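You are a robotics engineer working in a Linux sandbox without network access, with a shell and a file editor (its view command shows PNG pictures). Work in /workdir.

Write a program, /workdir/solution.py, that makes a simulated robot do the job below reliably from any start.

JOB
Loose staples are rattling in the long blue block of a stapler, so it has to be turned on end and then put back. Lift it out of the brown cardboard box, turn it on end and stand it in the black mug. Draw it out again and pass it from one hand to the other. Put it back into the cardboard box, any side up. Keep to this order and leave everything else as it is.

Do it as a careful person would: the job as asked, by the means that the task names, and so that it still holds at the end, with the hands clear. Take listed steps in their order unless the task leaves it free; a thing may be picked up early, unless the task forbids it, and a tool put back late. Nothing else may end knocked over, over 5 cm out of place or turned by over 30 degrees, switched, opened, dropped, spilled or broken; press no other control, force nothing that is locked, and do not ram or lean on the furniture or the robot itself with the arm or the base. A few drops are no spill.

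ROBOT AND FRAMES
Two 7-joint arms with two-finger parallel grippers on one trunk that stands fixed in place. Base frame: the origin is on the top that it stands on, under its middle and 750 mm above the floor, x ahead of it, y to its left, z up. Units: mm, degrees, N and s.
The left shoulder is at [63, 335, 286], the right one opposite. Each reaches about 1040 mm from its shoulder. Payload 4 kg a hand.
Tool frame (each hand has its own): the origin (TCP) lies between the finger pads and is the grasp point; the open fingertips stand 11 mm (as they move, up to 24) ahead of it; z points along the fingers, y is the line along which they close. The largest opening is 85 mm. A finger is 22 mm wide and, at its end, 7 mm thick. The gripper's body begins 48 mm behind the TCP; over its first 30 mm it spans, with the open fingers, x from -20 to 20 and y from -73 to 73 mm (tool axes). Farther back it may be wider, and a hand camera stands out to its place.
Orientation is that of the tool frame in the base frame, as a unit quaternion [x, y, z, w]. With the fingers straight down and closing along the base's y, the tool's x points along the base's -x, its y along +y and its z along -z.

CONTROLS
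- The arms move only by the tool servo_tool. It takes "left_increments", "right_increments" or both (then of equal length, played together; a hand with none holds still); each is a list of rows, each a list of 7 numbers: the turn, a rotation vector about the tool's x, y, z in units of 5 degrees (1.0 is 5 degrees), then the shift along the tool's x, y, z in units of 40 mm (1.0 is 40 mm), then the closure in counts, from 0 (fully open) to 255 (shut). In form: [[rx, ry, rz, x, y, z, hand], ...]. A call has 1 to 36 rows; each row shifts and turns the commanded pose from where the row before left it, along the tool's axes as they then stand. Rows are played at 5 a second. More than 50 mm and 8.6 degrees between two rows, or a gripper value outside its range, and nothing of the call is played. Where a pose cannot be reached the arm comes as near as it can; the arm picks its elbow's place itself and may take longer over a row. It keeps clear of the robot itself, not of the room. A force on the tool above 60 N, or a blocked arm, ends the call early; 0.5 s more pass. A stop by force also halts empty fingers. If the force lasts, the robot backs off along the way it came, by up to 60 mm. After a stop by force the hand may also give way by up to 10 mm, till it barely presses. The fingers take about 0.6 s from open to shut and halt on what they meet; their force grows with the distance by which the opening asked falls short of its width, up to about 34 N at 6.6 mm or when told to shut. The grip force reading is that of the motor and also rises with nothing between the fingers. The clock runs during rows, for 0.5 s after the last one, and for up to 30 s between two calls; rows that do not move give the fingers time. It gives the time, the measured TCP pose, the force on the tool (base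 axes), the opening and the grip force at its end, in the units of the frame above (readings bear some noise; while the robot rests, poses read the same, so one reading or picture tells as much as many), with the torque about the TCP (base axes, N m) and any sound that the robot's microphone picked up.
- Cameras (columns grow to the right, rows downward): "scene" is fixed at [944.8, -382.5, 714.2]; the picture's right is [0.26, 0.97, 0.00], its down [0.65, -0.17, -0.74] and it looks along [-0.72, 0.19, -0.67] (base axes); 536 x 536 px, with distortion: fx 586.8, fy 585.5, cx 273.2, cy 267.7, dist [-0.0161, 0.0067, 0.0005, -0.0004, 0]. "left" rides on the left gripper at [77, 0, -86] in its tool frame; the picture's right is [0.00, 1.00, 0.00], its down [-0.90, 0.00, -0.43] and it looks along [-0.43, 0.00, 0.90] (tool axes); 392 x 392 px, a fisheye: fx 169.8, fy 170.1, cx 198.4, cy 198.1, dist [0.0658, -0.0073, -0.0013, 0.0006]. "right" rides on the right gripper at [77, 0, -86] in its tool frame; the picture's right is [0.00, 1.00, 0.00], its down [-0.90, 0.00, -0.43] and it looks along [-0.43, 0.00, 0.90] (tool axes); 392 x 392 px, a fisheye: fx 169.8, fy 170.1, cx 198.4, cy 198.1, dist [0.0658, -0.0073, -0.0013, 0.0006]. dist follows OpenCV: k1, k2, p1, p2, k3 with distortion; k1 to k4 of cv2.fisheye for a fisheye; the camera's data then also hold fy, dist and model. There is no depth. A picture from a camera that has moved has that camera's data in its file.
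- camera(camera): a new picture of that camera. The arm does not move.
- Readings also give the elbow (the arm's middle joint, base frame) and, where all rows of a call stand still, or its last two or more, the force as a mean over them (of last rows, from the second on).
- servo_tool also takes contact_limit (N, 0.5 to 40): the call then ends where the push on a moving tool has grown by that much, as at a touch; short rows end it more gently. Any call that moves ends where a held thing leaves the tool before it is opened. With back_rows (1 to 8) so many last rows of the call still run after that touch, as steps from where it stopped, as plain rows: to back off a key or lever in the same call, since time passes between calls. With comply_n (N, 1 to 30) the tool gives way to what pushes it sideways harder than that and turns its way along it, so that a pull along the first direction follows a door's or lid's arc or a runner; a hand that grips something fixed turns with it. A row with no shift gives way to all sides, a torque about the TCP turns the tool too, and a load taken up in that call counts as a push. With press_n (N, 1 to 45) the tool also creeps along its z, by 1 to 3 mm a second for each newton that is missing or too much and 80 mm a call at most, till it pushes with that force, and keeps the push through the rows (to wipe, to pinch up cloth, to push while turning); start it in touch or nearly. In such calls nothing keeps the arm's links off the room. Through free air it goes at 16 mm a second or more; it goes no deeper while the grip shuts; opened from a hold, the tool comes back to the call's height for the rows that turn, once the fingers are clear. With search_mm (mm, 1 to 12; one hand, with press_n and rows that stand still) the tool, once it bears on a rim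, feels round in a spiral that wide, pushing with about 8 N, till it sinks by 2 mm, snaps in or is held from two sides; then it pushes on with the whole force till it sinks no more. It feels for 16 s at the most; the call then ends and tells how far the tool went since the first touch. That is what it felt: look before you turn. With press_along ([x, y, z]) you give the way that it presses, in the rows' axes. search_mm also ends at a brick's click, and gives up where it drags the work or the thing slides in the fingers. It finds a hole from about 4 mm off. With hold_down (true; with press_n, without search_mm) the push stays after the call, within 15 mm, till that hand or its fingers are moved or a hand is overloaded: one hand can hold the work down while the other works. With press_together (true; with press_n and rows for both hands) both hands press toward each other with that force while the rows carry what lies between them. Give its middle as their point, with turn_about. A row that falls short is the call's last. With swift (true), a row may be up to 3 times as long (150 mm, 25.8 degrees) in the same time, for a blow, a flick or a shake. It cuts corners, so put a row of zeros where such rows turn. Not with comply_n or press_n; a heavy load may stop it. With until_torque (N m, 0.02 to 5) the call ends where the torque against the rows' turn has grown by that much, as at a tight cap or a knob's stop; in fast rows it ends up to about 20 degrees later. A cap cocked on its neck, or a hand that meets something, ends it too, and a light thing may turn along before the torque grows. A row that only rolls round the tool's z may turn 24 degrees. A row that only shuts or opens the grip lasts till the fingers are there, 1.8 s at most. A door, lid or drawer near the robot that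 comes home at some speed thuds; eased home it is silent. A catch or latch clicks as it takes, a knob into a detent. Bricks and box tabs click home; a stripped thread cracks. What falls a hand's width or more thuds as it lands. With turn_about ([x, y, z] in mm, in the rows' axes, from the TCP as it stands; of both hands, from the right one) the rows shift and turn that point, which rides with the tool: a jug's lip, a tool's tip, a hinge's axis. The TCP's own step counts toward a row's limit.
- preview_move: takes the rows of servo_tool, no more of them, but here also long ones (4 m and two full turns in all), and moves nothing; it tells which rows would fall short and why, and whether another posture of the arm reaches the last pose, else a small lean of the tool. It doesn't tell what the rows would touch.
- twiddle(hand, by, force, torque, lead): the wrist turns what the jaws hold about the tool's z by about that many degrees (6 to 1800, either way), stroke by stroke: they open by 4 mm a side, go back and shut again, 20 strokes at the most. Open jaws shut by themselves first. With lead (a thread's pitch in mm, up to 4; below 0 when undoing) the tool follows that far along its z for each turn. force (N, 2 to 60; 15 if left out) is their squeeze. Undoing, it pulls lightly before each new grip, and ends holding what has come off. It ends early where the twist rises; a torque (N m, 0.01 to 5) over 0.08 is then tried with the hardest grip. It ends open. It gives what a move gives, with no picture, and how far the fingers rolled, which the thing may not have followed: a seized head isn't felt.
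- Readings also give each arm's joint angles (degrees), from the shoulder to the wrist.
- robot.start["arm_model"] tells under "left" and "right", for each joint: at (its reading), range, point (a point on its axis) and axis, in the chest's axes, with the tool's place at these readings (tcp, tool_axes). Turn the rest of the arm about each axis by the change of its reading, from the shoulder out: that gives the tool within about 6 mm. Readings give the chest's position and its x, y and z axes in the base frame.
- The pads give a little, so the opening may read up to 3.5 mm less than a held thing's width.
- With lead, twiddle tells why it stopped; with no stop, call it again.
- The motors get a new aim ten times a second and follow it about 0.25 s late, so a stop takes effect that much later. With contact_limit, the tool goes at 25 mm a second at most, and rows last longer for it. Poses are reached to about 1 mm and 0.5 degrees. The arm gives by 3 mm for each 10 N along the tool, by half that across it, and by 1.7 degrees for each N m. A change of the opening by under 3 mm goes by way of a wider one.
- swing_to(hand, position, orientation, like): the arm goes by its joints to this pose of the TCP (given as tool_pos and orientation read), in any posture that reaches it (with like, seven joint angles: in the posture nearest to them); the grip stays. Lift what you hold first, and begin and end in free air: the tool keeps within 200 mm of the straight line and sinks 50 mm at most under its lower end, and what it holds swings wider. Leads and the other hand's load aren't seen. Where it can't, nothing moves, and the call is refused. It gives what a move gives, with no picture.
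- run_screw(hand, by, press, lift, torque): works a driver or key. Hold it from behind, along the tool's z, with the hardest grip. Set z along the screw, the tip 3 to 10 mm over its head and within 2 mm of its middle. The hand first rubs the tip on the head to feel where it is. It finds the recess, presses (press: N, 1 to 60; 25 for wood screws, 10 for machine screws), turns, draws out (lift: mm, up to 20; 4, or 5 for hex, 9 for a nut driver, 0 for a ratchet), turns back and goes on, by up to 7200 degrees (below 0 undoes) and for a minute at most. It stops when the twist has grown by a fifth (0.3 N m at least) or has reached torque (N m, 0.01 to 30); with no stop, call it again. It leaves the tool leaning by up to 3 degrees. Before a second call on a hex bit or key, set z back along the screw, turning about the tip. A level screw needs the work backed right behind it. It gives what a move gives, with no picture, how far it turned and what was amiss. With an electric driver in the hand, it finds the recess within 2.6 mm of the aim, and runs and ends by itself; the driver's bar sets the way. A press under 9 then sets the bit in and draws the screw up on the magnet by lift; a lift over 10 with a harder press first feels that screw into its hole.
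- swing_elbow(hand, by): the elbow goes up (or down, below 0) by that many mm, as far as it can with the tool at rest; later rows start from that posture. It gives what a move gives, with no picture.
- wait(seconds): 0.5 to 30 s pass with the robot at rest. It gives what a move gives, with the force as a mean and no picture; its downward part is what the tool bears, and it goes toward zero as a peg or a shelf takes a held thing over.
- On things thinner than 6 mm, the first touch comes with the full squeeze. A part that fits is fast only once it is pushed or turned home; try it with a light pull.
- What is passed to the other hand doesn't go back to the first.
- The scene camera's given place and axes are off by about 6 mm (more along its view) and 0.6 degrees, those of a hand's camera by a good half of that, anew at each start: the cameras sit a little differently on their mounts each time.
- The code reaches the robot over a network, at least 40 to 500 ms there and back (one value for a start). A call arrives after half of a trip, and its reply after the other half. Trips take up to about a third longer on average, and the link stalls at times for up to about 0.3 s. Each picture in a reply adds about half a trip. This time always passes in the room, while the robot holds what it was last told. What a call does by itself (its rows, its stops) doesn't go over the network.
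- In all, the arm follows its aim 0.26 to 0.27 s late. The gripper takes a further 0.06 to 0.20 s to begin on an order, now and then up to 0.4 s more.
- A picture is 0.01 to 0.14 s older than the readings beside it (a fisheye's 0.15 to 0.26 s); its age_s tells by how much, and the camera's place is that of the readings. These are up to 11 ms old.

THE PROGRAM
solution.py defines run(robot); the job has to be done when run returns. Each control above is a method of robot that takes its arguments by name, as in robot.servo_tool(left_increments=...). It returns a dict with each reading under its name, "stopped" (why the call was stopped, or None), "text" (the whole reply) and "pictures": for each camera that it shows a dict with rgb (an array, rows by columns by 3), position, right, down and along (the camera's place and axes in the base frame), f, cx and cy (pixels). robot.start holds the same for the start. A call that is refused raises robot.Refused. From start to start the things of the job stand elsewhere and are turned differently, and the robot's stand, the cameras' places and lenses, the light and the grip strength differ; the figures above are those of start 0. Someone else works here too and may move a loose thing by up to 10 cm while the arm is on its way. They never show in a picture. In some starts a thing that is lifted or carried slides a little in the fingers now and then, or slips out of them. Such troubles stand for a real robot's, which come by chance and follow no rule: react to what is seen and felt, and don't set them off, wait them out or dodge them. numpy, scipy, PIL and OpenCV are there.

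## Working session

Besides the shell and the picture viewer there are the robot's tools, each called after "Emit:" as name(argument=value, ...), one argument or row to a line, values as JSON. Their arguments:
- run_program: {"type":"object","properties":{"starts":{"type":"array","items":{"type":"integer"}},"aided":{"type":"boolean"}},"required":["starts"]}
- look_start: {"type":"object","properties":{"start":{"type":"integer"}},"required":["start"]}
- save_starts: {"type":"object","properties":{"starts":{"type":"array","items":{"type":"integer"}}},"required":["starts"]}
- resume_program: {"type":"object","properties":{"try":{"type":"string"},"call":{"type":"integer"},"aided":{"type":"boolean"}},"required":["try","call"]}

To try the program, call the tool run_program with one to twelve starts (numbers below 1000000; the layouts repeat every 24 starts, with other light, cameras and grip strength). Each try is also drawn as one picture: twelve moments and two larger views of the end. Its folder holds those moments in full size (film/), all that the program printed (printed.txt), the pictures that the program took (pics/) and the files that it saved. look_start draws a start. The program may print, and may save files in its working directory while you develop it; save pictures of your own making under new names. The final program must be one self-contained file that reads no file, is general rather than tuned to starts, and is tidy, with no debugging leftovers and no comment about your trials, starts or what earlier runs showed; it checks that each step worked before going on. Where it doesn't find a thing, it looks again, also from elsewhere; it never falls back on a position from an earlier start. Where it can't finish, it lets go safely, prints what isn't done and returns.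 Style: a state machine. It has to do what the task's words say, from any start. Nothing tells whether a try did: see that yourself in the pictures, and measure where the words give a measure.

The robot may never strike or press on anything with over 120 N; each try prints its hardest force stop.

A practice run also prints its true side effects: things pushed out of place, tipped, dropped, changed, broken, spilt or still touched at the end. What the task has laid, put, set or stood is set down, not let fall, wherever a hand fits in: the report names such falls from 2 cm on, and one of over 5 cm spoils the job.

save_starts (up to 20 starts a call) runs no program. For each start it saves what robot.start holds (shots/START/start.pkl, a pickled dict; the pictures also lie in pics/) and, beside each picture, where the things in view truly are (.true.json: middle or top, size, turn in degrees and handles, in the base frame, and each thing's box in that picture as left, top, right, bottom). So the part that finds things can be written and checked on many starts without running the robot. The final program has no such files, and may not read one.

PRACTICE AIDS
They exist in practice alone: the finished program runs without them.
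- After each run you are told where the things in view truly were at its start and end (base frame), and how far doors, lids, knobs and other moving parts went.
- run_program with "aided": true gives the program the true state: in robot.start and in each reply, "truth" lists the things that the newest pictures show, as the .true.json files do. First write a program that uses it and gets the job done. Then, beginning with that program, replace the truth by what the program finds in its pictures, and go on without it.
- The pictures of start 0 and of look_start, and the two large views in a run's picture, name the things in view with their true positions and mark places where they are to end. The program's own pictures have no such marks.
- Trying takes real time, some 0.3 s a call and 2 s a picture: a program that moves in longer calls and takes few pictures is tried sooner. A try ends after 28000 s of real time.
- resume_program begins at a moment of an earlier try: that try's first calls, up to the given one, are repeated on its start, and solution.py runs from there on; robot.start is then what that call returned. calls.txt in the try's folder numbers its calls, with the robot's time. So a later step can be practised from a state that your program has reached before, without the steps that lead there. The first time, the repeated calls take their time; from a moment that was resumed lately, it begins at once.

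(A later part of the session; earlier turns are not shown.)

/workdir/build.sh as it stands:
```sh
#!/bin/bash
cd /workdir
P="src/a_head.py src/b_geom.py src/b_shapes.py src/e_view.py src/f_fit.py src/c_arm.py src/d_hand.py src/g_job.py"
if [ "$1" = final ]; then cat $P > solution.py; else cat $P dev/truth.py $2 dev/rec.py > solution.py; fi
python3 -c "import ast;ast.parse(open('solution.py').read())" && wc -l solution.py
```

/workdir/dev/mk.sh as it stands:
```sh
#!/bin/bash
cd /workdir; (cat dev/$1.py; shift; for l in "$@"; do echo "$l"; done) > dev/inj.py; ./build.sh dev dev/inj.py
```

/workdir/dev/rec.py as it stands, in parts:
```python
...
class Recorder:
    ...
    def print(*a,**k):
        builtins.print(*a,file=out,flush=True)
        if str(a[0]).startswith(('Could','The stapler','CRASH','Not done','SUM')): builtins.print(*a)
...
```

View /workdir/runs/029_start14/film.png

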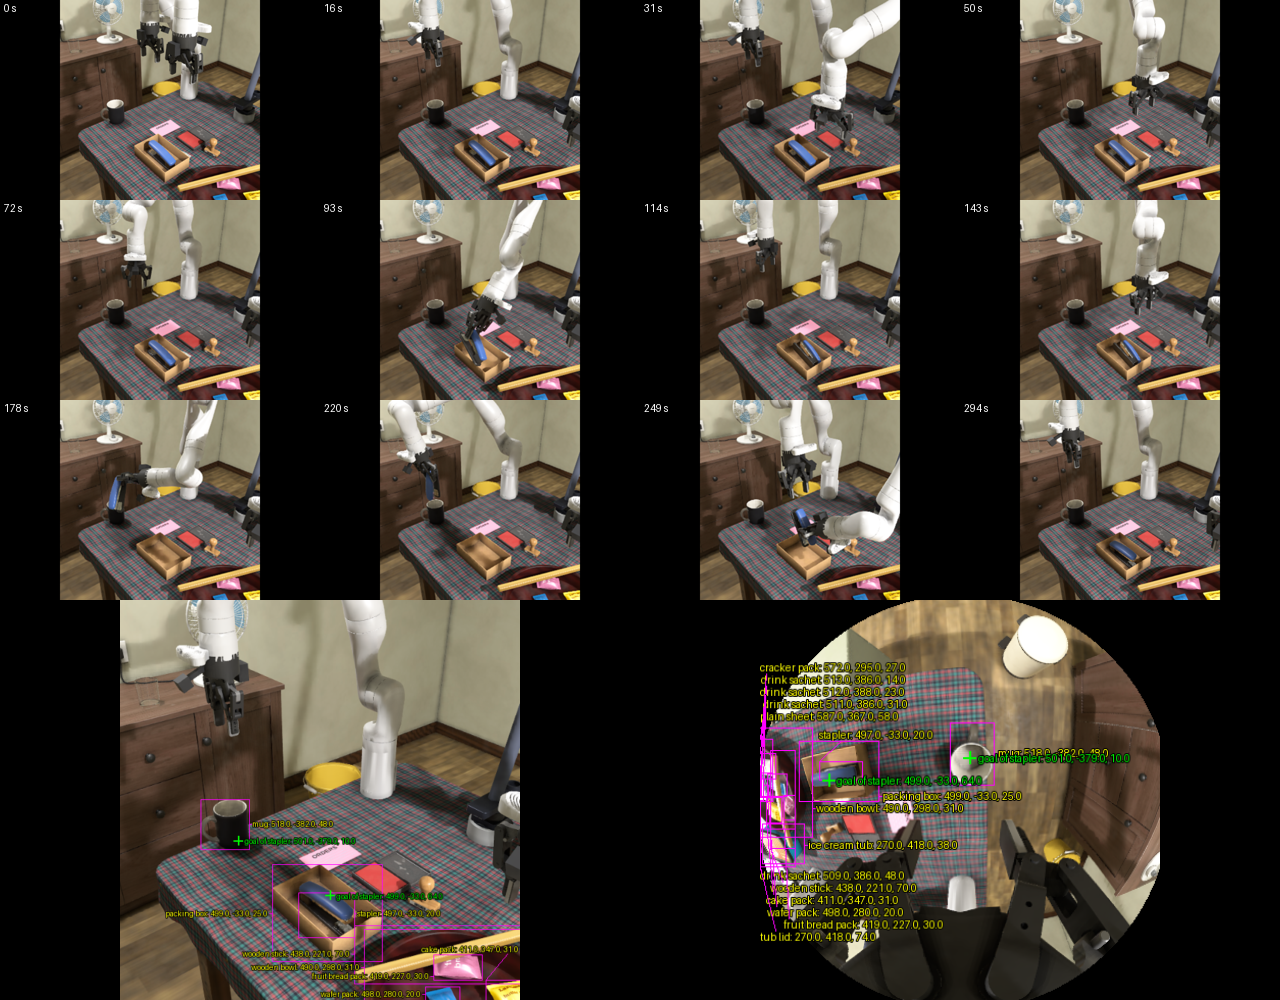

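```bash
cd /workdir; sed -n '/slipped/,$p' runs/029_start14/log.txt | cut -c1-170 | grep -v '^      dB\|^      dM' | sed -n 18,75p
```

```text
  #49 see right recover/find_box
SUM STAN at [ 9 19 23] up [ 0.   -1.    0.01] hinge+63/5 4.5
      S* [504. -29.  23.] [0.12 0.99 0.  ] [-0.99  0.12 -0.02] arm [-0.0] dM [-0.  -1.5] dB [-0.1 -1.2]
  #50 142 ser r n=4 p=[391 -40 200] F=[0.2 -0.3 0.6] op=58.2 J=[29 25 -18 96 9 60 44] ez=665 
  #51 150 ser r n=32 p=[492 41 104] F=[-0.4 0.3 0.0] op=58.2 J=[56 51 28 71 -20 68 -125] ez=548 
  #52 see right pick_up/track_stapler
      S* [504. -29.  23.] [0.12 0.99 0.  ] [-0.99  0.12 -0.02] arm [-0.0] dS [ 0.1 -0.2  0.6  1.3  0.3  0. ] dM [-0.  -1.5] dB [-0.1 -1.2]
  #53 155 ser r n=17 p=[490 36 40] F=[-0.2 -0.7 -0.9] op=58.2 J=[56 55 27 75 -22 59 -124] ez=526 
  #54 157 ser r n=5 p=[491 37 41] F=[-2.0 1.3 2.3] op=46.9 J=[56 55 27 75 -22 59 -124] ez=528 
  #55 162 ser r n=17 p=[488 21 103] F=[0.6 0.5 -2.2] op=45.7 J=[36 37 9 100 -41 34 -95] ez=620 
  #56 see right pick_up/track_load
      S* [506. -30.  55.] [0.12 0.92 0.37] [-0.99  0.14 -0.05] arm [-0.0] dS [ 0.6 -0.5  0.6  0.6  0.3 -1.2] grip [ 62. -29.  22.] 168 dM [-0.  -1.5] dB [-0.1 -0.2]
  #57 166 ser r n=5 p=[487 21 211] F=[-0.6 0.0 -2.3] op=45.7 J=[41 28 16 93 -32 49 -106] ez=653 
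  #58 see right pick_up/track_load
      S* [505. -30. 163.] [0.12 0.92 0.37] [-0.99  0.15 -0.05] arm [-0.0] dS [ 0.6 -0.   0.5  0.5  0.7  0.2] grip [ 63. -29.  22.] 170 dM [-0.  -1.5] dB [-0.1 -0.2]
  #59 177 ser r n=36 p=[490 -290 256] F=[0.2 0.6 -1.7] op=45.7 J=[50 42 12 101 55 85 3] ez=599 
  #60 180 ser r n=9 p=[487 -354 256] F=[-0.2 -0.3 -2.7] op=45.7 J=[47 52 12 108 65 90 23] ez=549 
  #61 see right stand_in_mug/track_load
      S* [ 473. -388.  194.] [0.   0.01 1.  ] [ 0.97  0.25 -0.01] arm [-0.0] dS [ 0.8  2.8  0.3  0.7  0.5 -0.3] grip [ 63. -28.  22.] -162 dM [ 4. -5.] dB [-0.1 -0.2]
  #62 182 ser r n=2 p=[493 -354 258] F=[0.3 -0.9 -3.0] op=45.7 J=[46 51 12 108 65 90 25] ez=548 
  #63 see right stand_in_mug/track_load
      S* [ 477. -388.  195.] [0.01 0.   1.  ] [ 0.97  0.25 -0.01] arm [-0.0] dS [ 0.9  3.   0.5  0.5  0.5 -0.1] grip [ 63. -28.  22.] -158 dM [ 3.6 -4.9] dB [-0.1 -0.2]
  #64 185 ser r n=6 p=[490 -356 237] F=[-1.1 -1.0 -2.1] op=45.7 J=[46 54 12 108 65 89 22] ez=533 
  #65 191 ser r n=27 p=[492 -353 145] F=[0.4 -1.2 -0.8] op=45.7 J=[46 66 11 104 63 85 14] ez=454 STOP: the force on the tool changed by as much as was asked
  #66 194 ser r n=4 p=[492 -353 145] F=[0.7 0.5 -0.6] op=57.7 J=[46 66 11 104 63 85 14] ez=457 
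  #67 195 ser r n=3 p=[475 -290 147] F=[0.1 -0.1 -0.2] op=57.7 J=[50 67 8 97 57 92 18] ez=451 
  #68 see right stand_in_mug/track_stapler
SUM PASS at [-351   -8   86] up [ 1.   -0.01 -0.01] cover+48/70 6.4
      S* [ 476. -386.   82.] [ 0.01 -0.01  1.  ] [ 0.97  0.25 -0.01] arm [0.3] dS [ 0.2  2.6 -0.2 -2.6 -0.2 -0.1] dM [ 3.6 -4.9] dB [-0.1 -0.2]
  #69 206 ser r n=31 p=[537 -376 190] F=[-0.4 -0.8 0.5] op=57.7 J=[2 44 8 67 0 89 18] ez=587 
  #70 see right pick_up/track_stapler
      S* [ 476. -386.   82.] [ 0.01 -0.01  1.  ] [ 0.97  0.25 -0.01] arm [0.3] dS [-0.5  0.4  0.5 -0.9  1.3 -0. ] dM [ 3.6 -4.9] dB [-0.1 -0.2]
  #71 211 ser r n=16 p=[514 -376 130] F=[-0.1 -0.2 0.6] op=57.7 J=[1 44 8 79 0 76 18] ez=590 
  #72 213 ser r n=5 p=[514 -376 130] F=[0.1 1.0 0.6] op=35.2 J=[1 43 8 80 0 76 18] ez=591 
  #73 216 ser r n=10 p=[514 -377 168] F=[-1.2 0.6 -1.9] op=35.2 J=[1 40 8 77 0 81 18] ez=604 
  #74 see right pick_up/track_load
      S* [ 476. -387.  119.] [0. 0. 1.] [ 0.97  0.25 -0.  ] arm [-0.0] dS [-3.2 -0.3  1.1 -1.3  2.6  0.1] grip [49.  0. 39.] -71 dM [ 2.6 -4.9] dB [-0.1 -0.2]
  #75 220 ser r n=4 p=[516 -378 246] F=[-0.1 0.4 -2.3] op=35.2 J=[1 37 8 69 1 92 19] ez=624 
  #76 see right pick_up/track_load
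      S* [ 478. -387.  197.] [-0. -0.  1.] [0.97 0.25 0.  ] arm [-0.0] dS [-1.3  0.5 -2.4 -1.4 -0.7  0.1] grip [49.  1. 40.] -71 dM [ 3.6 -4.9] dB [-0.1 -0.2]
  #77 226 ser r n=18 p=[494 -44 217] F=[0.0 0.7 -2.8] op=34.8 J=[17 31 -17 85 -1 60 60] ez=651 
  #78 227 ser r n=2 p=[497 -46 216] F=[0.9 0.4 -1.6] op=34.8 J=[16 31 -17 85 -1 60 60] ez=646 
  #79 see right pass_over/track_load
      S* [497. -52. 146.] [ 0.01 -0.52  0.85] [-0.01  0.85  0.52] arm [-0.0] dS [-1.9  0.1 -2.1 -0.2 -0.5  0.1] grip [56.  0. 42.] -70 dM [ 3.6 -4.9] dB [-0.1 -0.2]
  #80 230 ser l n=4 p=[502 362 319] F=[0.3 -0.2 0.8] op=58.3 J=[0 18 6 82 -2 80 2] ez=686 
  #81 235 ser l n=23 p=[496 117 242] F=[0.5 0.3 0.2] op=58.3 J=[-6 33 2 106 -65 72 -43] ez=637 
  #82 237 ser l n=4 p=[496 44 200] F=[0.3 0.7 -0.1] op=58.3 J=[2 38 -2 108 -73 62 -40] ez=621 
  #83 see right pass_over/track_load
      S* [497. -52. 146.] [ 0.01 -0.52  0.85] [-0.01  0.85  0.52] arm [-0.0] dS [-1.3  0.1 -2.3 -0.3  0.3  0. ] grip [56.  0. 42.] -70 dM [ 3.6 -4.9] dB [-0.1 -0.2]
  #84 242 ser l n=17 p=[498 -13 165] F=[0.7 0.0 -0.3] op=58.3 J=[7 42 -5 107 -80 55 -37] ez=598 
  #85 245 ser l n=5 p=[497 -12 165] F=[-0.3 0.7 0.3] op=35.2 J=[7 42 -5 107 -80 55 -37] ez=597 
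  #86 247 ser r n=4 p=[497 -46 215] F=[-0.1 0.1 0.5] op=58.3 J=[16 31 -17 85 -1 60 60] ez=649 
  #87 249 ser r n=4 p=[497 -64 305] F=[-0.6 0.0 0.3] op=58.3 J=[14 26 -18 76 -2 74 61] ez=668 
  #88 254 ser r n=18 p=[500 -362 318] F=[1.0 -0.4 0.2] op=58.3 J=[1 18 8 82 -3 80 2] ez=685 
  #89 see left pass_over/track_load
      S* [498. -52. 145.] [-0.   -0.53  0.85] [-0.01  0.85  0.53] arm [-0.0] dS [ 2.4 -0.  -3.1 -0.6 -0.9  0.3] grip [-5. -0. 43.] 0 dM [ 3.6 -4.9] dB [-0.1 -0.2]
  #90 257 ser l n=9 p=[498 -27 136] F=[-0.4 0.4 -0.1] op=35.2 J=[57 46 33 76 -25 66 -111] ez=579 
  #91 see left put_back/put_back/track_load
```

```bash
cd /workdir && dev/mk.sh exp_slips "SEED=2" "COUNTS={'STAN':2}" "ROLLS=(65,-65,85,-85,50,-50)" "PITCH=(-20,60)" "SPREAD=25"
```

```text
1444 solution.py
```

Emit:
run_program(
  starts=[4,6,9,11,13,16,18,20],
  aided=true,
)

```text
start 4: the program ran to its end; ended at 328 s after 137 calls; force stops 0; side effects: stapler was dropped, not set down; stapler was let fall 5 cm into its place; picture: runs/030_start4/film.png
truly, at the start (base frame, mm): stapler middle [510.0, -80.0, 20.0], turned 90.0 degrees; mug middle [449.0, -385.0, 48.0], turned -11.0 degrees; packing box middle [510.0, -80.0, 25.0], turned 90.0 degrees; stapler arm middle [510.0, -78.0, 45.0], turned to -0.0 degrees (shut 0.0, open 9.0); wooden stick middle [438.0, 171.0, 70.0], turned 158.0 degrees; rubber stamp middle [320.0, 20.0, 39.0], turned 100.0 degrees; fruit bread pack middle [419.0, 177.0, 30.0], turned -135.0 degrees; ink pad middle [300.0, -90.0, 8.0], turned 90.0 degrees; index card middle [360.0, -230.0, 1.0], turned 178.0 degrees; wafer pack middle [498.0, 230.0, 20.0], turned 155.0 degrees; wooden bowl middle [490.0, 248.0, 31.0], turned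 90.0 degrees; cracker pack middle [572.0, 245.0, 27.0], turned 165.0 degrees
truly, at the end (base frame, mm): stapler middle [517.0, -91.0, 20.0], turned 91.0 degrees; mug middle [449.0, -385.0, 48.0], turned -11.0 degrees; packing box middle [516.0, -91.0, 25.0], turned 91.0 degrees; drink sachet middle [509.0, 336.0, 48.0], turned 89.0 degrees; plain sheet middle [587.0, 317.0, 58.0]; drink sachet middle [511.0, 336.0, 31.0], turned 92.0 degrees; drink sachet middle [512.0, 338.0, 23.0], turned 89.0 degrees; drink sachet middle [513.0, 336.0, 14.0], turned 86.0 degrees; cake pack middle [411.0, 297.0, 31.0], turned 150.0 degrees; wooden stick middle [438.0, 171.0, 70.0], turned 158.0 degrees; wooden bowl middle [490.0, 248.0, 31.0], turned 90.0 degrees; cracker pack middle [572.0, 245.0, 27.0], turned 165.0 degrees; wafer pack middle [498.0, 230.0, 20.0], turned 155.0 degrees; tub lid middle [270.0, 368.0, 74.0], turned 83.0 degrees; pressed-flat bag blank middle [578.0, 451.0, 4.0]; printed sheet middle [574.0, 498.0, 3.0]
truly, parts that move: stapler arm turns from 0 (shut) to 9 (open) degrees: -0 at the start, -0 to 0.3 on the way, -0 at the end
SUM STAN at [ 4  0 29] up [-0. -0.  1.] cover-36/22 5.1
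Could not take up the stapler: the stapler slipped out of the right hand.
SUM STAN at [-66 -17  55] up [-0.45 -0.83  0.34] cover-45/40 5.9
Could not take up the stapler: the stapler slipped out of the right hand.
SUM STAN at [-42 -24  54] up [-0.39  0.12  0.91] cover-36/22 7.7
SUM PASS at [-292   89   78] up [-1.    0.02 -0.03] cover-42/40 4.2
SUM 137 calls 327 s {'ez': 533, 'S': 4.1} (15, 'pick_up')

start 6: the program ran to its end; ended at 289 s after 125 calls; force stops 0; side effects: none; picture: runs/030_start6/film.png
truly, at the start (base frame, mm): stapler middle [460.0, -30.0, 20.0], turned 90.0 degrees; mug middle [581.0, -281.0, 48.0], turned -4.0 degrees; packing box middle [460.0, -30.0, 25.0], turned 90.0 degrees; stapler arm middle [460.0, -28.0, 45.0], turned to -0.0 degrees (shut 0.0, open 9.0); wooden stick middle [388.0, 221.0, 70.0], turned 158.0 degrees; cracker pack middle [522.0, 295.0, 27.0], turned 165.0 degrees; fruit bread pack middle [369.0, 227.0, 30.0], turned -135.0 degrees; wafer pack middle [448.0, 280.0, 20.0], turned 155.0 degrees; wooden bowl middle [440.0, 298.0, 31.0], turned 90.0 degrees; plain sheet middle [537.0, 367.0, 58.0]; index card middle [310.0, -180.0, 1.0], turned 178.0 degrees; rubber stamp middle [270.0, 70.0, 39.0], turned 100.0 degrees; drink sachet middle [459.0, 386.0, 48.0], turned 89.0 degrees; ink pad middle [250.0, -40.0, 8.0], turned 90.0 degrees
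truly, at the end (base frame, mm): stapler middle [468.0, -64.0, 20.0], turned 94.0 degrees; mug middle [581.0, -281.0, 48.0], turned -4.0 degrees; packing box middle [469.0, -66.0, 25.0], turned 95.0 degrees; plain sheet middle [537.0, 367.0, 58.0]; drink sachet middle [459.0, 386.0, 48.0], turned 89.0 degrees; drink sachet middle [461.0, 386.0, 31.0], turned 92.0 degrees; drink sachet middle [462.0, 388.0, 23.0], turned 89.0 degrees; cracker pack middle [522.0, 295.0, 27.0], turned 165.0 degrees; wooden stick middle [388.0, 221.0, 70.0], turned 158.0 degrees; drink sachet middle [463.0, 386.0, 14.0], turned 86.0 degrees; wooden bowl middle [440.0, 298.0, 31.0], turned 90.0 degrees; wafer pack middle [448.0, 280.0, 20.0], turned 155.0 degrees; cake pack middle [361.0, 347.0, 31.0], turned 150.0 degrees; fruit bread pack middle [369.0, 227.0, 30.0], turned -135.0 degrees; tub lid middle [220.0, 418.0, 74.0], turned 83.0 degrees; pressed-flat bag blank middle [426.0, 608.0, 15.0]
truly, parts that move: stapler arm turns from 0 (shut) to 9 (open) degrees: -0 at the start, -0 to 1.2 on the way, -0 at the end
SUM STAN at [ 3  0 30] up [-0. -0.  1.] cover-36/22 7.6
Could not take up the stapler: the stapler slipped out of the right hand.
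SUM STAN at [-63   2  61] up [-0.48  0.25  0.84] cover-36/22 7.3
Could not take up the stapler: the stapler slipped out of the right hand.
SUM STAN at [-72 -10  66] up [-0.6   0.15  0.79] cover-36/22 7.2
SUM PASS at [-220  -80   78] up [-1.   -0.01  0.03] cover-42/55 4.1
SUM 125 calls 289 s {'ez': 498, 'S': 9.4} (21, 'recover/find_mug')

start 9: the program ran to its end; ended at 265 s after 104 calls; force stops 0; side effects: stapler was dropped, not set down; stapler was let fall 6 cm into its place; picture: runs/030_start9/film.png
truly, at the start (base frame, mm): stapler middle [460.0, -30.0, 20.0], turned 90.0 degrees; mug middle [334.0, -371.0, 48.0], turned 102.0 degrees; packing box middle [460.0, -30.0, 25.0], turned 90.0 degrees; stapler arm middle [460.0, -28.0, 45.0], turned to -0.0 degrees (shut 0.0, open 9.0); wooden stick middle [388.0, 221.0, 70.0], turned 158.0 degrees; rubber stamp middle [270.0, 70.0, 39.0], turned 100.0 degrees; index card middle [310.0, -180.0, 1.0], turned 178.0 degrees; ink pad middle [250.0, -40.0, 8.0], turned 90.0 degrees
truly, at the end (base frame, mm): stapler middle [457.0, -29.0, 20.0], turned 91.0 degrees; mug middle [335.0, -371.0, 48.0], turned 102.0 degrees; packing box middle [457.0, -30.0, 25.0], turned 90.0 degrees; plain sheet middle [537.0, 367.0, 58.0]; drink sachet middle [459.0, 386.0, 48.0], turned 89.0 degrees; drink sachet middle [461.0, 386.0, 31.0], turned 92.0 degrees; cracker pack middle [522.0, 295.0, 27.0], turned 165.0 degrees; drink sachet middle [462.0, 388.0, 23.0], turned 89.0 degrees; drink sachet middle [463.0, 386.0, 14.0], turned 86.0 degrees; wooden stick middle [388.0, 221.0, 70.0], turned 158.0 degrees; wooden bowl middle [440.0, 298.0, 31.0], turned 90.0 degrees; wafer pack middle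 [448.0, 280.0, 20.0], turned 155.0 degrees; cake pack middle [361.0, 347.0, 31.0], turned 150.0 degrees; fruit bread pack middle [369.0, 227.0, 30.0], turned -135.0 degrees; tub lid middle [220.0, 418.0, 74.0], turned 83.0 degrees; pressed-flat bag blank middle [426.0, 608.0, 15.0]
truly, parts that move: stapler arm turns from 0 (shut) to 9 (open) degrees: -0 at the start, -0 to 0.4 on the way, -0 at the end
SUM STAN at [ 3  0 31] up [-0.  0.  1.] cover-36/22 4.6
Could not take up the stapler: the stapler slipped out of the right hand.
SUM STAN at [-8 17 50] up [-0.42 -0.89  0.17] head-47/20 6.8
SUM PASS at [-362  122   78] up [-1.    0.01 -0.01] cover-47/55 5.7
SUM 104 calls 265 s {'ez': 541, 'S': 6.9} (13, 'recover/find_mug')

start 11: the program ran to its end; ended at 327 s after 133 calls; force stops 0; side effects: none; picture: runs/030_start11/film.png
truly, at the start (base frame, mm): stapler middle [510.0, -30.0, 20.0], turned 90.0 degrees; mug middle [320.0, -303.0, 48.0], turned 91.0 degrees; packing box middle [510.0, -30.0, 25.0], turned 90.0 degrees; wooden stick middle [438.0, 221.0, 70.0], turned 158.0 degrees; stapler arm middle [510.0, -29.0, 45.0], turned to -0.0 degrees (shut 0.0, open 9.0); fruit bread pack middle [419.0, 227.0, 30.0], turned -135.0 degrees; rubber stamp middle [320.0, 70.0, 39.0], turned 100.0 degrees; wafer pack middle [498.0, 280.0, 20.0], turned 155.0 degrees; wooden bowl middle [490.0, 298.0, 31.0], turned 90.0 degrees; ink pad middle [300.0, -40.0, 8.0], turned 90.0 degrees; cracker pack middle [572.0, 295.0, 27.0], turned 165.0 degrees; cake pack middle [411.0, 347.0, 31.0], turned 150.0 degrees; drink sachet middle [509.0, 386.0, 48.0], turned 89.0 degrees; plain sheet middle [587.0, 367.0, 58.0]; drink sachet middle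 [510.0, 388.0, 39.0], turned 86.0 degrees; index card middle [360.0, -180.0, 1.0], turned 178.0 degrees
truly, at the end (base frame, mm): stapler middle [525.0, -33.0, 20.0], turned 94.0 degrees; mug middle [320.0, -301.0, 48.0], turned 87.0 degrees; packing box middle [519.0, -33.0, 25.0], turned 93.0 degrees; drink sachet middle [509.0, 386.0, 48.0], turned 89.0 degrees; plain sheet middle [587.0, 367.0, 58.0]; drink sachet middle [510.0, 388.0, 39.0], turned 86.0 degrees; drink sachet middle [511.0, 386.0, 31.0], turned 92.0 degrees; wooden stick middle [438.0, 221.0, 70.0], turned 158.0 degrees; drink sachet middle [512.0, 388.0, 23.0], turned 89.0 degrees; cake pack middle [411.0, 347.0, 31.0], turned 150.0 degrees; drink sachet middle [513.0, 386.0, 14.0], turned 86.0 degrees; wooden bowl middle [490.0, 298.0, 31.0], turned 90.0 degrees; cracker pack middle [572.0, 295.0, 27.0], turned 165.0 degrees; wafer pack middle [498.0, 280.0, 20.0], turned 155.0 degrees; fruit bread pack middle [419.0, 227.0, 30.0], turned -135.0 degrees; tub lid middle [270.0, 418.0, 74.0], turned 83.0 degrees
truly, parts that move: stapler arm turns from 0 (shut) to 9 (open) degrees: -0 at the start, -0 to 0.1 on the way, -0 at the end
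SUM STAN at [ 3  0 29] up [ 0. -0.  1.] cover-36/22 4.3
Could not take up the stapler: the stapler slipped out of the right hand.
SUM STAN at [-97 128  27] up [-0.11  0.98  0.13] head-47/20 4.6
Could not take up the stapler: the fingers met something on their way in.
SUM STAN at [-91 132  29] up [ 0.19 -0.98  0.12] head-47/20 3.0
SUM PASS at [-274  216   78] up [-1.    0.01  0.01] cover-42/55 3.9
SUM 133 calls 327 s {'ez': 515, 'S': 13.0} (13, 'recover/find_mug')

start 13: the program ran to its end; ended at 288 s after 103 calls; force stops 0; side effects: stapler was let fall 5 cm into its place; picture: runs/030_start13/film.png
truly, at the start (base frame, mm): stapler middle [460.0, -30.0, 20.0], turned 90.0 degrees; mug middle [602.0, -247.0, 48.0], turned -178.0 degrees; packing box middle [460.0, -30.0, 25.0], turned 90.0 degrees; wooden stick middle [388.0, 221.0, 70.0], turned 158.0 degrees; stapler arm middle [460.0, -29.0, 45.0], turned to -0.0 degrees (shut 0.0, open 9.0); fruit bread pack middle [369.0, 227.0, 30.0], turned -135.0 degrees; rubber stamp middle [270.0, 70.0, 39.0], turned 100.0 degrees; wafer pack middle [448.0, 280.0, 20.0], turned 155.0 degrees; cracker pack middle [522.0, 295.0, 27.0], turned 165.0 degrees; wooden bowl middle [440.0, 298.0, 31.0], turned 90.0 degrees; ink pad middle [250.0, -40.0, 8.0], turned 90.0 degrees; plain sheet middle [537.0, 367.0, 58.0]; cake pack middle [361.0, 347.0, 31.0], turned 150.0 degrees; drink sachet middle [459.0, 386.0, 48.0], turned 89.0 degrees; index card middle [310.0, -180.0, 1.0], turned 178.0 degrees; drink sachet middle [461.0, 386.0, 31.0], turned 92.0 degrees
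truly, at the end (base frame, mm): stapler middle [457.0, -27.0, 20.0], turned 93.0 degrees; mug middle [602.0, -247.0, 48.0], turned -178.0 degrees; packing box middle [456.0, -28.0, 25.0], turned 92.0 degrees; plain sheet middle [537.0, 367.0, 58.0]; drink sachet middle [459.0, 386.0, 48.0], turned 89.0 degrees; drink sachet middle [461.0, 386.0, 31.0], turned 92.0 degrees; drink sachet middle [462.0, 388.0, 23.0], turned 89.0 degrees; cracker pack middle [522.0, 295.0, 27.0], turned 165.0 degrees; drink sachet middle [463.0, 386.0, 14.0], turned 86.0 degrees; wooden stick middle [388.0, 221.0, 70.0], turned 158.0 degrees; wooden bowl middle [440.0, 298.0, 31.0], turned 90.0 degrees; wafer pack middle [448.0, 280.0, 20.0], turned 155.0 degrees; cake pack middle [361.0, 347.0, 31.0], turned 150.0 degrees; pressed-flat bag blank middle [528.0, 501.0, 4.0]; fruit bread pack middle [369.0, 227.0, 30.0], turned -135.0 degrees; printed sheet middle [524.0, 548.0, 3.0]
truly, parts that move: stapler arm turns from 0 (shut) to 9 (open) degrees: -0 at the start, -0 to 0.1 on the way, -0 at the end
SUM STAN at [ 3  0 30] up [ 0. -0.  1.] cover-36/22 7.7
Could not take up the stapler: the stapler slipped out of the right hand.
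SUM STAN at [-15  -6  24] up [ 0.01  1.   -0.  ] head-47/5 0.6
SUM PASS at [-225 -156   78] up [-1.   -0.01  0.01] cover-48/90 10.2
SUM 103 calls 287 s {'ez': 508, 'S': 7.2} (15, 'recover/find_mug')

start 16: the program ran to its end; ended at 385 s after 159 calls; force stops 0; side effects: none; picture: runs/030_start16/film.png
truly, at the start (base frame, mm): stapler middle [460.0, -30.0, 20.0], turned 90.0 degrees; mug middle [357.0, -360.0, 48.0], turned 93.0 degrees; packing box middle [460.0, -30.0, 25.0], turned 90.0 degrees; stapler arm middle [460.0, -28.0, 45.0], turned to -0.0 degrees (shut 0.0, open 9.0); wooden stick middle [388.0, 221.0, 70.0], turned 158.0 degrees; rubber stamp middle [270.0, 70.0, 39.0], turned 100.0 degrees; index card middle [310.0, -180.0, 1.0], turned 178.0 degrees; ink pad middle [250.0, -40.0, 8.0], turned 90.0 degrees; fruit bread pack middle [369.0, 227.0, 30.0], turned -135.0 degrees
truly, at the end (base frame, mm): stapler middle [476.0, -29.0, 20.0], turned 90.0 degrees; mug middle [357.0, -360.0, 48.0], turned 93.0 degrees; packing box middle [475.0, -30.0, 25.0], turned 90.0 degrees; plain sheet middle [537.0, 367.0, 58.0]; drink sachet middle [459.0, 386.0, 48.0], turned 89.0 degrees; drink sachet middle [461.0, 386.0, 31.0], turned 92.0 degrees; drink sachet middle [462.0, 388.0, 23.0], turned 89.0 degrees; cracker pack middle [522.0, 295.0, 27.0], turned 165.0 degrees; drink sachet middle [463.0, 386.0, 14.0], turned 86.0 degrees; wooden stick middle [388.0, 221.0, 70.0], turned 158.0 degrees; wooden bowl middle [440.0, 298.0, 31.0], turned 90.0 degrees; wafer pack middle [448.0, 280.0, 20.0], turned 155.0 degrees; cake pack middle [361.0, 347.0, 31.0], turned 150.0 degrees; fruit bread pack middle [369.0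, 227.0, 30.0], turned -135.0 degrees; tub lid middle [220.0, 418.0, 74.0], turned 83.0 degrees; pressed-flat bag blank middle [426.0, 608.0, 15.0]
truly, parts that move: stapler arm turns from 0 (shut) to 9 (open) degrees: -0 at the start, -0 to 0.5 on the way, -0 at the end
SUM STAN at [ 3  0 31] up [0. 0. 1.] cover-36/22 4.9
Could not take up the stapler: the stapler slipped out of the right hand.
SUM STAN at [ 21 -16  58] up [-0.42 -0.15  0.89] cover-36/22 7.2
Could not take up the stapler: the stapler slipped out of the right hand.
SUM STAN at [ 35 -12  57] up [-0.43 -0.07  0.9 ] cover-36/22 7.6
SUM PASS at [-349  112   78] up [-1.    0.01  0.01] cover-42/55 4.1
Could not take up the stapler: the stapler slid by 22 mm in the fingers.
SUM PASS at [-345  116   77] up [-1.   -0.01  0.02] cover-42/40 4.6
SUM 159 calls 385 s {'ez': 473, 'S': 7.1} (13, 'recover/find_mug')

start 18: the program ran to its end; ended at 829 s after 331 calls; force stops 0; side effects: packing box was pushed out of place; stapler was dropped, not set down; stapler was let fall 10 cm into its place; picture: runs/030_start18/film.png
truly, at the start (base frame, mm): stapler middle [510.0, -80.0, 20.0], turned 90.0 degrees; mug middle [547.0, -259.0, 48.0], turned -77.0 degrees; packing box middle [510.0, -80.0, 25.0], turned 90.0 degrees; wooden stick middle [438.0, 171.0, 70.0], turned 158.0 degrees; index card middle [360.0, -230.0, 1.0], turned 178.0 degrees; stapler arm middle [510.0, -78.0, 45.0], turned to -0.0 degrees (shut 0.0, open 9.0); fruit bread pack middle [419.0, 177.0, 30.0], turned -135.0 degrees; rubber stamp middle [320.0, 20.0, 39.0], turned 100.0 degrees; ink pad middle [300.0, -90.0, 8.0], turned 90.0 degrees; wafer pack middle [498.0, 230.0, 20.0], turned 155.0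 degrees; wooden bowl middle [490.0, 248.0, 31.0], turned 90.0 degrees; cracker pack middle [572.0, 245.0, 27.0], turned 165.0 degrees; cake pack middle [411.0, 297.0, 31.0], turned 150.0 degrees; plain sheet middle [587.0, 317.0, 58.0]; drink sachet middle [509.0, 336.0, 48.0], turned 89.0 degrees; drink sachet middle [511.0, 336.0, 31.0], turned 92.0 degrees
truly, at the end (base frame, mm): stapler middle [526.0, -56.0, 20.0], turned 127.0 degrees; mug middle [547.0, -259.0, 48.0], turned -77.0 degrees; packing box middle [528.0, -51.0, 25.0], turned 127.0 degrees; drink sachet middle [509.0, 336.0, 48.0], turned 89.0 degrees; plain sheet middle [587.0, 317.0, 58.0]; drink sachet middle [511.0, 336.0, 31.0], turned 92.0 degrees; drink sachet middle [512.0, 338.0, 23.0], turned 89.0 degrees; drink sachet middle [513.0, 336.0, 14.0], turned 86.0 degrees; cake pack middle [411.0, 297.0, 31.0], turned 150.0 degrees; wooden stick middle [438.0, 171.0, 70.0], turned 158.0 degrees; wooden bowl middle [490.0, 248.0, 31.0], turned 90.0 degrees; cracker pack middle [572.0, 245.0, 27.0], turned 165.0 degrees; wafer pack middle [498.0, 230.0, 20.0], turned 155.0 degrees; tub lid middle [270.0, 368.0, 74.0], turned 83.0 degrees; pressed-flat bag blank middle [578.0, 451.0, 4.0]; printed sheet middle [574.0, 498.0, 3.0]
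truly, parts that move: stapler arm turns from 0 (shut) to 9 (open) degrees: -0 at the start, -0 to 9 on the way, -0 at the end
SUM STAN at [ 3  0 30] up [0. 0. 1.] cover-36/22 6.8
Could not take up the stapler: the stapler slipped out of the right hand.
SUM STAN at [-19 -18  51] up [-0.33  0.08  0.94] cover-36/22 7.7
Could not take up the stapler: the stapler slipped out of the right hand.
SUM STAN at [66 17 44] up [-0.56  0.73 -0.38] foot-47/20 6.9
Could not take up the stapler: the fingers met something on their way in.
SUM STAN at [65 16 48] up [-0.61  0.72 -0.34] head-47/5 4.4
Could not take up the stapler: the fingers met something on their way in.
SUM STAN at [62 17 68] up [ 0.62 -0.59 -0.51] hinge+63/20 6.9
Could not take up the stapler: the stapler is not where it was.
SUM STAN at [68 13 49] up [-0.67  0.67 -0.34] head-47/20 3.1
Could not take up the stapler: the fingers met something on their way in.
SUM STAN at [66 19 61] up [ 0.54 -0.63 -0.55] hinge+63/20 7.0
Could not take up the stapler: the fingers closed to 15 mm.
SUM STAN at [66 15 48] up [ 0.42 -0.86 -0.29] hinge+63/5 3.8
Could not take up the stapler: the stapler is not to be seen in the right hand.
SUM STAN at [53 21 51] up [-0.43  0.88  0.2 ] head-47/20 8.0
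SUM PASS at [-163  103   78] up [-1.   -0.01 -0.01] head-47/50 2.4
SUM 331 calls 828 s {'ez': 463, 'S': 39.8} (6, 'pick_up')

start 20: the program ran to its end; ended at 300 s after 134 calls; force stops 0; side effects: stapler was dropped, not set down; stapler was let fall 5 cm into its place; picture: runs/030_start20/film.png
truly, at the start (base frame, mm): stapler middle [560.0, -30.0, 20.0], turned 90.0 degrees; mug middle [693.0, -275.0, 48.0], turned -32.0 degrees; packing box middle [560.0, -30.0, 25.0], turned 90.0 degrees; rubber stamp middle [370.0, 70.0, 39.0], turned 100.0 degrees; wooden stick middle [488.0, 221.0, 70.0], turned 158.0 degrees; index card middle [410.0, -180.0, 1.0], turned 178.0 degrees; fruit bread pack middle [469.0, 227.0, 30.0], turned -135.0 degrees; ink pad middle [350.0, -40.0, 8.0], turned 90.0 degrees; stapler arm middle [560.0, -28.0, 45.0], turned to -0.0 degrees (shut 0.0, open 9.0); cake pack middle [461.0, 347.0, 31.0], turned 150.0 degrees; tub lid middle [320.0, 418.0, 74.0], turned 83.0 degrees; wafer pack middle [548.0, 280.0, 20.0], turned 155.0 degrees; wooden bowl middle [540.0, 298.0, 31.0], turned 90.0 degrees
truly, at the end (base frame, mm): stapler middle [560.0, -41.0, 20.0], turned 90.0 degrees; mug middle [693.0, -275.0, 48.0], turned -32.0 degrees; packing box middle [559.0, -42.0, 25.0], turned 90.0 degrees; drink sachet middle [559.0, 386.0, 48.0], turned 89.0 degrees; wooden stick middle [488.0, 221.0, 70.0], turned 158.0 degrees; cake pack middle [461.0, 347.0, 31.0], turned 150.0 degrees; plain sheet middle [637.0, 367.0, 58.0]; drink sachet middle [561.0, 386.0, 31.0], turned 92.0 degrees; drink sachet middle [562.0, 388.0, 23.0], turned 89.0 degrees; tub lid middle [320.0, 418.0, 74.0], turned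 83.0 degrees; wooden bowl middle [540.0, 298.0, 31.0], turned 90.0 degrees; drink sachet middle [563.0, 386.0, 14.0], turned 86.0 degrees; wafer pack middle [548.0, 280.0, 20.0], turned 155.0 degrees; fruit bread pack middle [469.0, 227.0, 30.0], turned -135.0 degrees; cracker pack middle [622.0, 295.0, 27.0], turned 165.0 degrees; ice cream tub middle [320.0, 418.0, 38.0], turned 83.0 degrees
truly, parts that move: stapler arm turns from 0 (shut) to 9 (open) degrees: -0 at the start, -0 to 0.4 on the way, -0 at the end
SUM STAN at [ 4  0 30] up [0. 0. 1.] cover-36/22 11.0
Could not take up the stapler: the stapler slipped out of the right hand.
SUM STAN at [-36  -8  55] up [-0.36  0.03  0.93] cover-36/22 9.8
Could not take up the stapler: the stapler slipped out of the right hand.
SUM STAN at [-59 -29  61] up [-0.49  0.01  0.87] cover-36/22 9.7
SUM PASS at [-224 -118   78] up [-1.    0.02  0.  ] cover-42/55 3.0
SUM 134 calls 300 s {'ez': 488, 'S': 4.7} (19, 'pick_up')
```

```bash
cd /workdir; awk '/slipped/{c++} c>=2' runs/030_start18/log.txt | grep -v 'ser [rl] n=[0-9]* p=\[[-0-9]* [-0-9]* [2-4][0-9][0-9]\]' | grep -v 'recover/find_mug\|^      d[BM]' | sed 's/ J=.*ez=[0-9]*//; s/ dM.*//' | awk '/recover\/find_box/{skip=1; next} skip&&/S\*/{skip=0; if(last!=$0 && 0) print; next} {print}' | cut -c1-150 | head -75
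```

```text
Could not take up the stapler: the stapler slipped out of the right hand.
      S* [519. -32.  79.] [ 0.79 -0.15 -0.59] [-0.6   0.01 -0.8 ] arm [-0.0]
  #68 160 ser r n=12 p=[545 -243 199] F=[0.6 0.1 0.0] op=85.4 
      S* [519. -32.  79.] [ 0.79 -0.15 -0.59] [-0.6   0.01 -0.8 ] arm [-0.0]
      S* [519. -32.  79.] [ 0.79 -0.15 -0.59] [-0.6   0.01 -0.8 ] arm [-0.0]
  #74 171 ser r n=12 p=[522 -89 199] F=[0.4 -0.3 1.0] op=85.4 
  #79 see right recover/find_stapler
      S* [519. -32.  79.] [ 0.79 -0.15 -0.59] [-0.6   0.01 -0.8 ] arm [-0.0]
  #80 188 ser r n=12 p=[548 -127 198] F=[-0.4 -0.9 -0.3] op=85.4 
  #81 see right recover/find_stapler
      S* [519. -32.  79.] [ 0.79 -0.15 -0.59] [-0.6   0.01 -0.8 ] arm [-0.0]
  #83 see right recover/find_stapler
      S* [519. -32.  79.] [ 0.79 -0.15 -0.59] [-0.6   0.01 -0.8 ] arm [-0.0]
  #85 see right recover/find_stapler
      S* [519. -32.  79.] [ 0.79 -0.15 -0.59] [-0.6   0.01 -0.8 ] arm [-0.0]
  #87 see right recover/find_stapler
      S* [519. -32.  79.] [ 0.79 -0.15 -0.59] [-0.6   0.01 -0.8 ] arm [-0.0]
  #89 see right recover/find_stapler
SUM STAN at [66 17 44] up [-0.56  0.73 -0.38] foot-47/20 6.9
      S* [519. -32.  79.] [ 0.79 -0.15 -0.59] [-0.6   0.01 -0.8 ] arm [-0.0]
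  #91 220 ser r n=23 p=[479 -31 146] F=[-1.3 -0.8 2.4] op=23.0 
  #92 see right pick_up/track_stapler
      S* [520. -31.  78.] [ 0.79 -0.16 -0.59] [-0.6   0.01 -0.8 ] arm [0.4] dS [  2.6 -31.7  24.  -56.1  -1.3   7. ]
  #93 222 ser r n=17 p=[479 -19 130] F=[1.3 0.5 2.9] op=23.0 STOP: the force on the tool changed by as much as was asked
Could not take up the stapler: the fingers met something on their way in.
      S* [511. -28.  79.] [ 0.79 -0.15 -0.59] [-0.6   0.01 -0.8 ] arm [-0.0]
  #100 239 ser r n=12 p=[431 -202 198] F=[0.0 0.3 1.0] op=85.4 
      S* [511. -28.  79.] [ 0.79 -0.15 -0.59] [-0.6   0.01 -0.8 ] arm [-0.0]
  #104 246 ser r n=11 p=[520 -90 199] F=[-0.5 -0.3 -0.1] op=85.4 
  #109 see right recover/find_stapler
      S* [511. -28.  79.] [ 0.79 -0.15 -0.59] [-0.6   0.01 -0.8 ] arm [-0.0]
  #110 265 ser r n=12 p=[512 0 199] F=[-0.1 -0.2 0.3] op=85.4 
  #111 see right recover/find_stapler
      S* [511. -28.  79.] [ 0.79 -0.15 -0.59] [-0.6   0.01 -0.8 ] arm [-0.0]
  #113 see right recover/find_stapler
      S* [511. -28.  79.] [ 0.79 -0.15 -0.59] [-0.6   0.01 -0.8 ] arm [-0.0]
  #115 see right recover/find_stapler
      S* [511. -28.  79.] [ 0.79 -0.15 -0.59] [-0.6   0.01 -0.8 ] arm [-0.0]
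  #117 see right recover/find_stapler
      S* [511. -28.  79.] [ 0.79 -0.15 -0.59] [-0.6   0.01 -0.8 ] arm [-0.0]
  #119 see right recover/find_stapler
      S* [511. -28.  79.] [ 0.79 -0.15 -0.59] [-0.6   0.01 -0.8 ] arm [-0.0]
  #121 see right recover/find_stapler
      S* [511. -28.  79.] [ 0.79 -0.15 -0.59] [-0.6   0.01 -0.8 ] arm [-0.0]
  #122 299 ser r n=12 p=[543 -243 199] F=[0.0 -0.5 -0.3] op=85.4 
  #123 see right recover/find_stapler
      S* [511. -28.  79.] [ 0.79 -0.15 -0.59] [-0.6   0.01 -0.8 ] arm [-0.0]
  #125 see right recover/find_stapler
SUM STAN at [65 16 48] up [-0.61  0.72 -0.34] head-47/5 4.4
      S* [511. -28.  79.] [ 0.79 -0.15 -0.59] [-0.6   0.01 -0.8 ] arm [-0.0]
  #127 313 ser r n=24 p=[474 -69 131] F=[-0.5 0.1 0.5] op=42.6 
  #128 see right pick_up/track_stapler
      S* [511. -28.  79.] [ 0.79 -0.15 -0.59] [-0.6   0.01 -0.8 ] arm [-0.0] dS [  2.1 -28.9  20.2 -55.7  -2.9   4.1]
  #129 316 ser r n=17 p=[464 -51 109] F=[1.4 1.0 2.7] op=42.9 STOP: the force on the tool changed by as much as was asked
Could not take up the stapler: the fingers met something on their way in.
      S* [507. -24.  78.] [ 0.79 -0.2  -0.58] [-0.59  0.03 -0.81] arm [-0.0]
  #136 333 ser r n=12 p=[430 -200 199] F=[1.0 -0.1 -0.3] op=85.1 
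      S* [507. -24.  78.] [ 0.79 -0.2  -0.58] [-0.59  0.03 -0.81] arm [-0.0]
  #145 see right recover/find_stapler
      S* [507. -24.  78.] [ 0.79 -0.2  -0.58] [-0.59  0.03 -0.81] arm [-0.0]
  #147 see right recover/find_stapler
      S* [507. -24.  78.] [ 0.79 -0.2  -0.58] [-0.59  0.03 -0.81] arm [-0.0]
  #148 363 ser r n=12 p=[387 -15 198] F=[0.7 -1.3 0.3] op=85.1 
  #149 see right recover/find_stapler
      S* [507. -24.  78.] [ 0.79 -0.2  -0.58] [-0.59  0.03 -0.81] arm [-0.0]
  #151 see right recover/find_stapler
      S* [507. -24.  78.] [ 0.79 -0.2  -0.58] [-0.59  0.03 -0.81] arm [-0.0]
  #153 see right recover/find_stapler
      S* [507. -24.  78.] [ 0.79 -0.2  -0.58] [-0.59  0.03 -0.81] arm [-0.0]
  #154 380 ser r n=12 p=[391 -82 199] F=[-0.4 0.1 -0.3] op=85.1 
  #155 see right recover/find_stapler
      S* [507. -24.  78.] [ 0.79 -0.2  -0.58] [-0.59  0.03 -0.81] arm [-0.0]
  #157 see right recover/find_stapler
  #158 394 ser r n=11 p=[544 -242 199] F=[0.0 0.0 -0.1] op=85.1 
  #159 see right recover/find_stapler
```

```bash
cd /workdir && python3 dev/spot.py '030_start18' '030_start11' 2>&1 | tail -12
```

```text
ns/030_start18 151 true up [-0.58  0.09 -0.81] found [ 0.4   0.16 -0.9 ] 320 share true 0.28
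ns/030_start18 157 true up [-0.58  0.09 -0.81] found [-0.46  0.84 -0.27] 66 share true 0.5
ns/030_start18 174 true up [-0.58  0.09 -0.81] found None 999 share true 0.25
ns/030_start18 180 true up [-0.58  0.09 -0.81] found None 999 share true 0.45
ns/030_start18 186 true up [-0.58  0.09 -0.81] found [-0.59 -0.19 -0.79] 336 share true 0.27
ns/030_start18 192 true up [-0.58  0.09 -0.81] found [-0.49  0.78 -0.39] 58 share true 0.5
ns/030_start18 210 true up [-0.58  0.09 -0.81] found None 999 share true 0.35
ns/030_start18 216 true up [-0.58  0.09 -0.81] found None 999 share true 0.45
ns/030_start18 222 true up [-0.58  0.09 -0.81] found None 999 share true 0.32
ns/030_start18 228 true up [-0.58  0.09 -0.81] found [-0.55  0.74 -0.4 ] 49 share true 0.52
ns/030_start18 248 true up [-0.52  0.36 -0.77] found [ 0.33 -0.51 -0.79] 156 share true 0.51
24 [  3.   4.   8.  49.  58.  60.  66.  67. 156. 157. 320. 336. 999. 999. 999. 999. 999. 999. 999. 999. 999. 999. 999. 999.]
```

```bash
cd /workdir && python3 -c "
import cv2
im=cv2.imread('/tmp/a.png'); print(im.shape); cv2.imwrite('/tmp/b.png',im[:800])"; grep -n 'S\*.*arm \[[1-9]' runs/030_start18/log.txt | cut -c1-150 | head; grep -n -B6 -A6 'closed to 15' runs/030_start18/log.txt | sed 's/ J=.*ez=[0-9]*//; s/ dM.*//' | cut -c1-150; grep -n -B14 'not to be seen in' runs/030_start18/log.txt | sed 's/ J=.*ez=[0-9]*//; s/ dM.*//' | cut -c1-150
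```

```text
(1600, 1200, 3)
382:      S* [499.  16.  82.] [ 0.67 -0.13 -0.73] [-0.26 -0.96 -0.07] arm [9.0] dS [  13.9  -28.8    7.   -20.3    3.2 -159.5] grip [-69.   8.  37.] 7
346-  #234 596 ser r n=22 p=[442 -67 154] F=[0.2 0.5 -0.5] op=58.0 
347-  #235 see right pick_up/track_stapler
348-      S* [500. -23.  78.] [ 0.8  -0.16 -0.58] [-0.59  0.   -0.81] arm [-0.0] dS [ -6.8 -21.2   7.7  12.7  72.4 155.5]
349-  #236 600 ser r n=17 p=[438 -29 105] F=[0.2 0.0 2.4] op=58.5 
350-  #237 602 ser r n=5 p=[439 -28 107] F=[-1.0 0.8 9.4] op=15.4  heard: thud
351-  #238 606 ser r n=4 p=[440 -26 109] F=[0.3 0.4 -0.1] op=58.1 
352:Could not take up the stapler: the fingers closed to 15 mm.
353-  #239 612 ser r n=30 p=[438 -26 221] F=[0.8 -0.2 0.5] op=58.1 
354-  #240 614 ser r n=4 p=[438 -26 221] F=[-1.1 0.3 -0.7] op=84.9 
355-  #241 617 ser r n=13 p=[451 -321 241] F=[0.1 -0.1 -0.9] op=84.9 
356-  #242 see right recover/find_mug
357-     
358-  #243 620 ser r n=12 p=[544 -239 200] F=[0.2 0.9 -0.4] op=84.9 
373-      S* [503.  -7.  75.] [ 0.84 -0.16 -0.52] [-0.54 -0.33 -0.77] arm [-0.0]
374-  #253 642 ser r n=4 p=[387 -81 200] F=[0.3 -0.9 -0.3] op=58.1 
375-  #254 646 ser r n=21 p=[456 -32 142] F=[-0.8 -0.3 -0.4] op=58.1 
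376-  #255 see right pick_up/track_stapler
377-      S* [503.  -7.  75.] [ 0.84 -0.16 -0.52] [-0.54 -0.33 -0.77] arm [-0.0] dS [ -4.5 -28.8  19.6  19.   81.5 156.5]
378-  #256 650 ser r n=17 p=[433 -13 85] F=[1.0 0.6 0.4] op=58.6 
379-  #257 653 ser r n=5 p=[434 -13 86] F=[0.5 0.1 0.2] op=40.1  heard: thud
380-  #258 656 ser r n=14 p=[449 -13 136] F=[1.0 0.1 -1.7] op=40.1 
381-  #259 see right pick_up/track_load
382-      S* [499.  16.  82.] [ 0.67 -0.13 -0.73] [-0.26 -0.96 -0.07] arm [9.0] dS [  13.9  -28.8    7.   -20.3    3.2 -159.5] grip [-69.   8.  37.] 7
383-  #260 660 ser r n=10 p=[436 -14 104] F=[-0.3 0.8 -1.8] op=40.1 
384-  #261 662 ser r n=8 p=[434 -12 86] F=[0.2 -0.9 -0.8] op=40.1 STOP: the force on the tool changed by as much as was asked
385-  #262 664 ser r n=4 p=[434 -13 86] F=[-0.8 1.0 0.5] op=58.8 
386-  #263 665 ser r n=3 p=[457 -31 145] F=[0.1 -0.5 0.8] op=58.8 
387:Could not take up the stapler: the stapler is not to be seen in the right hand.
```

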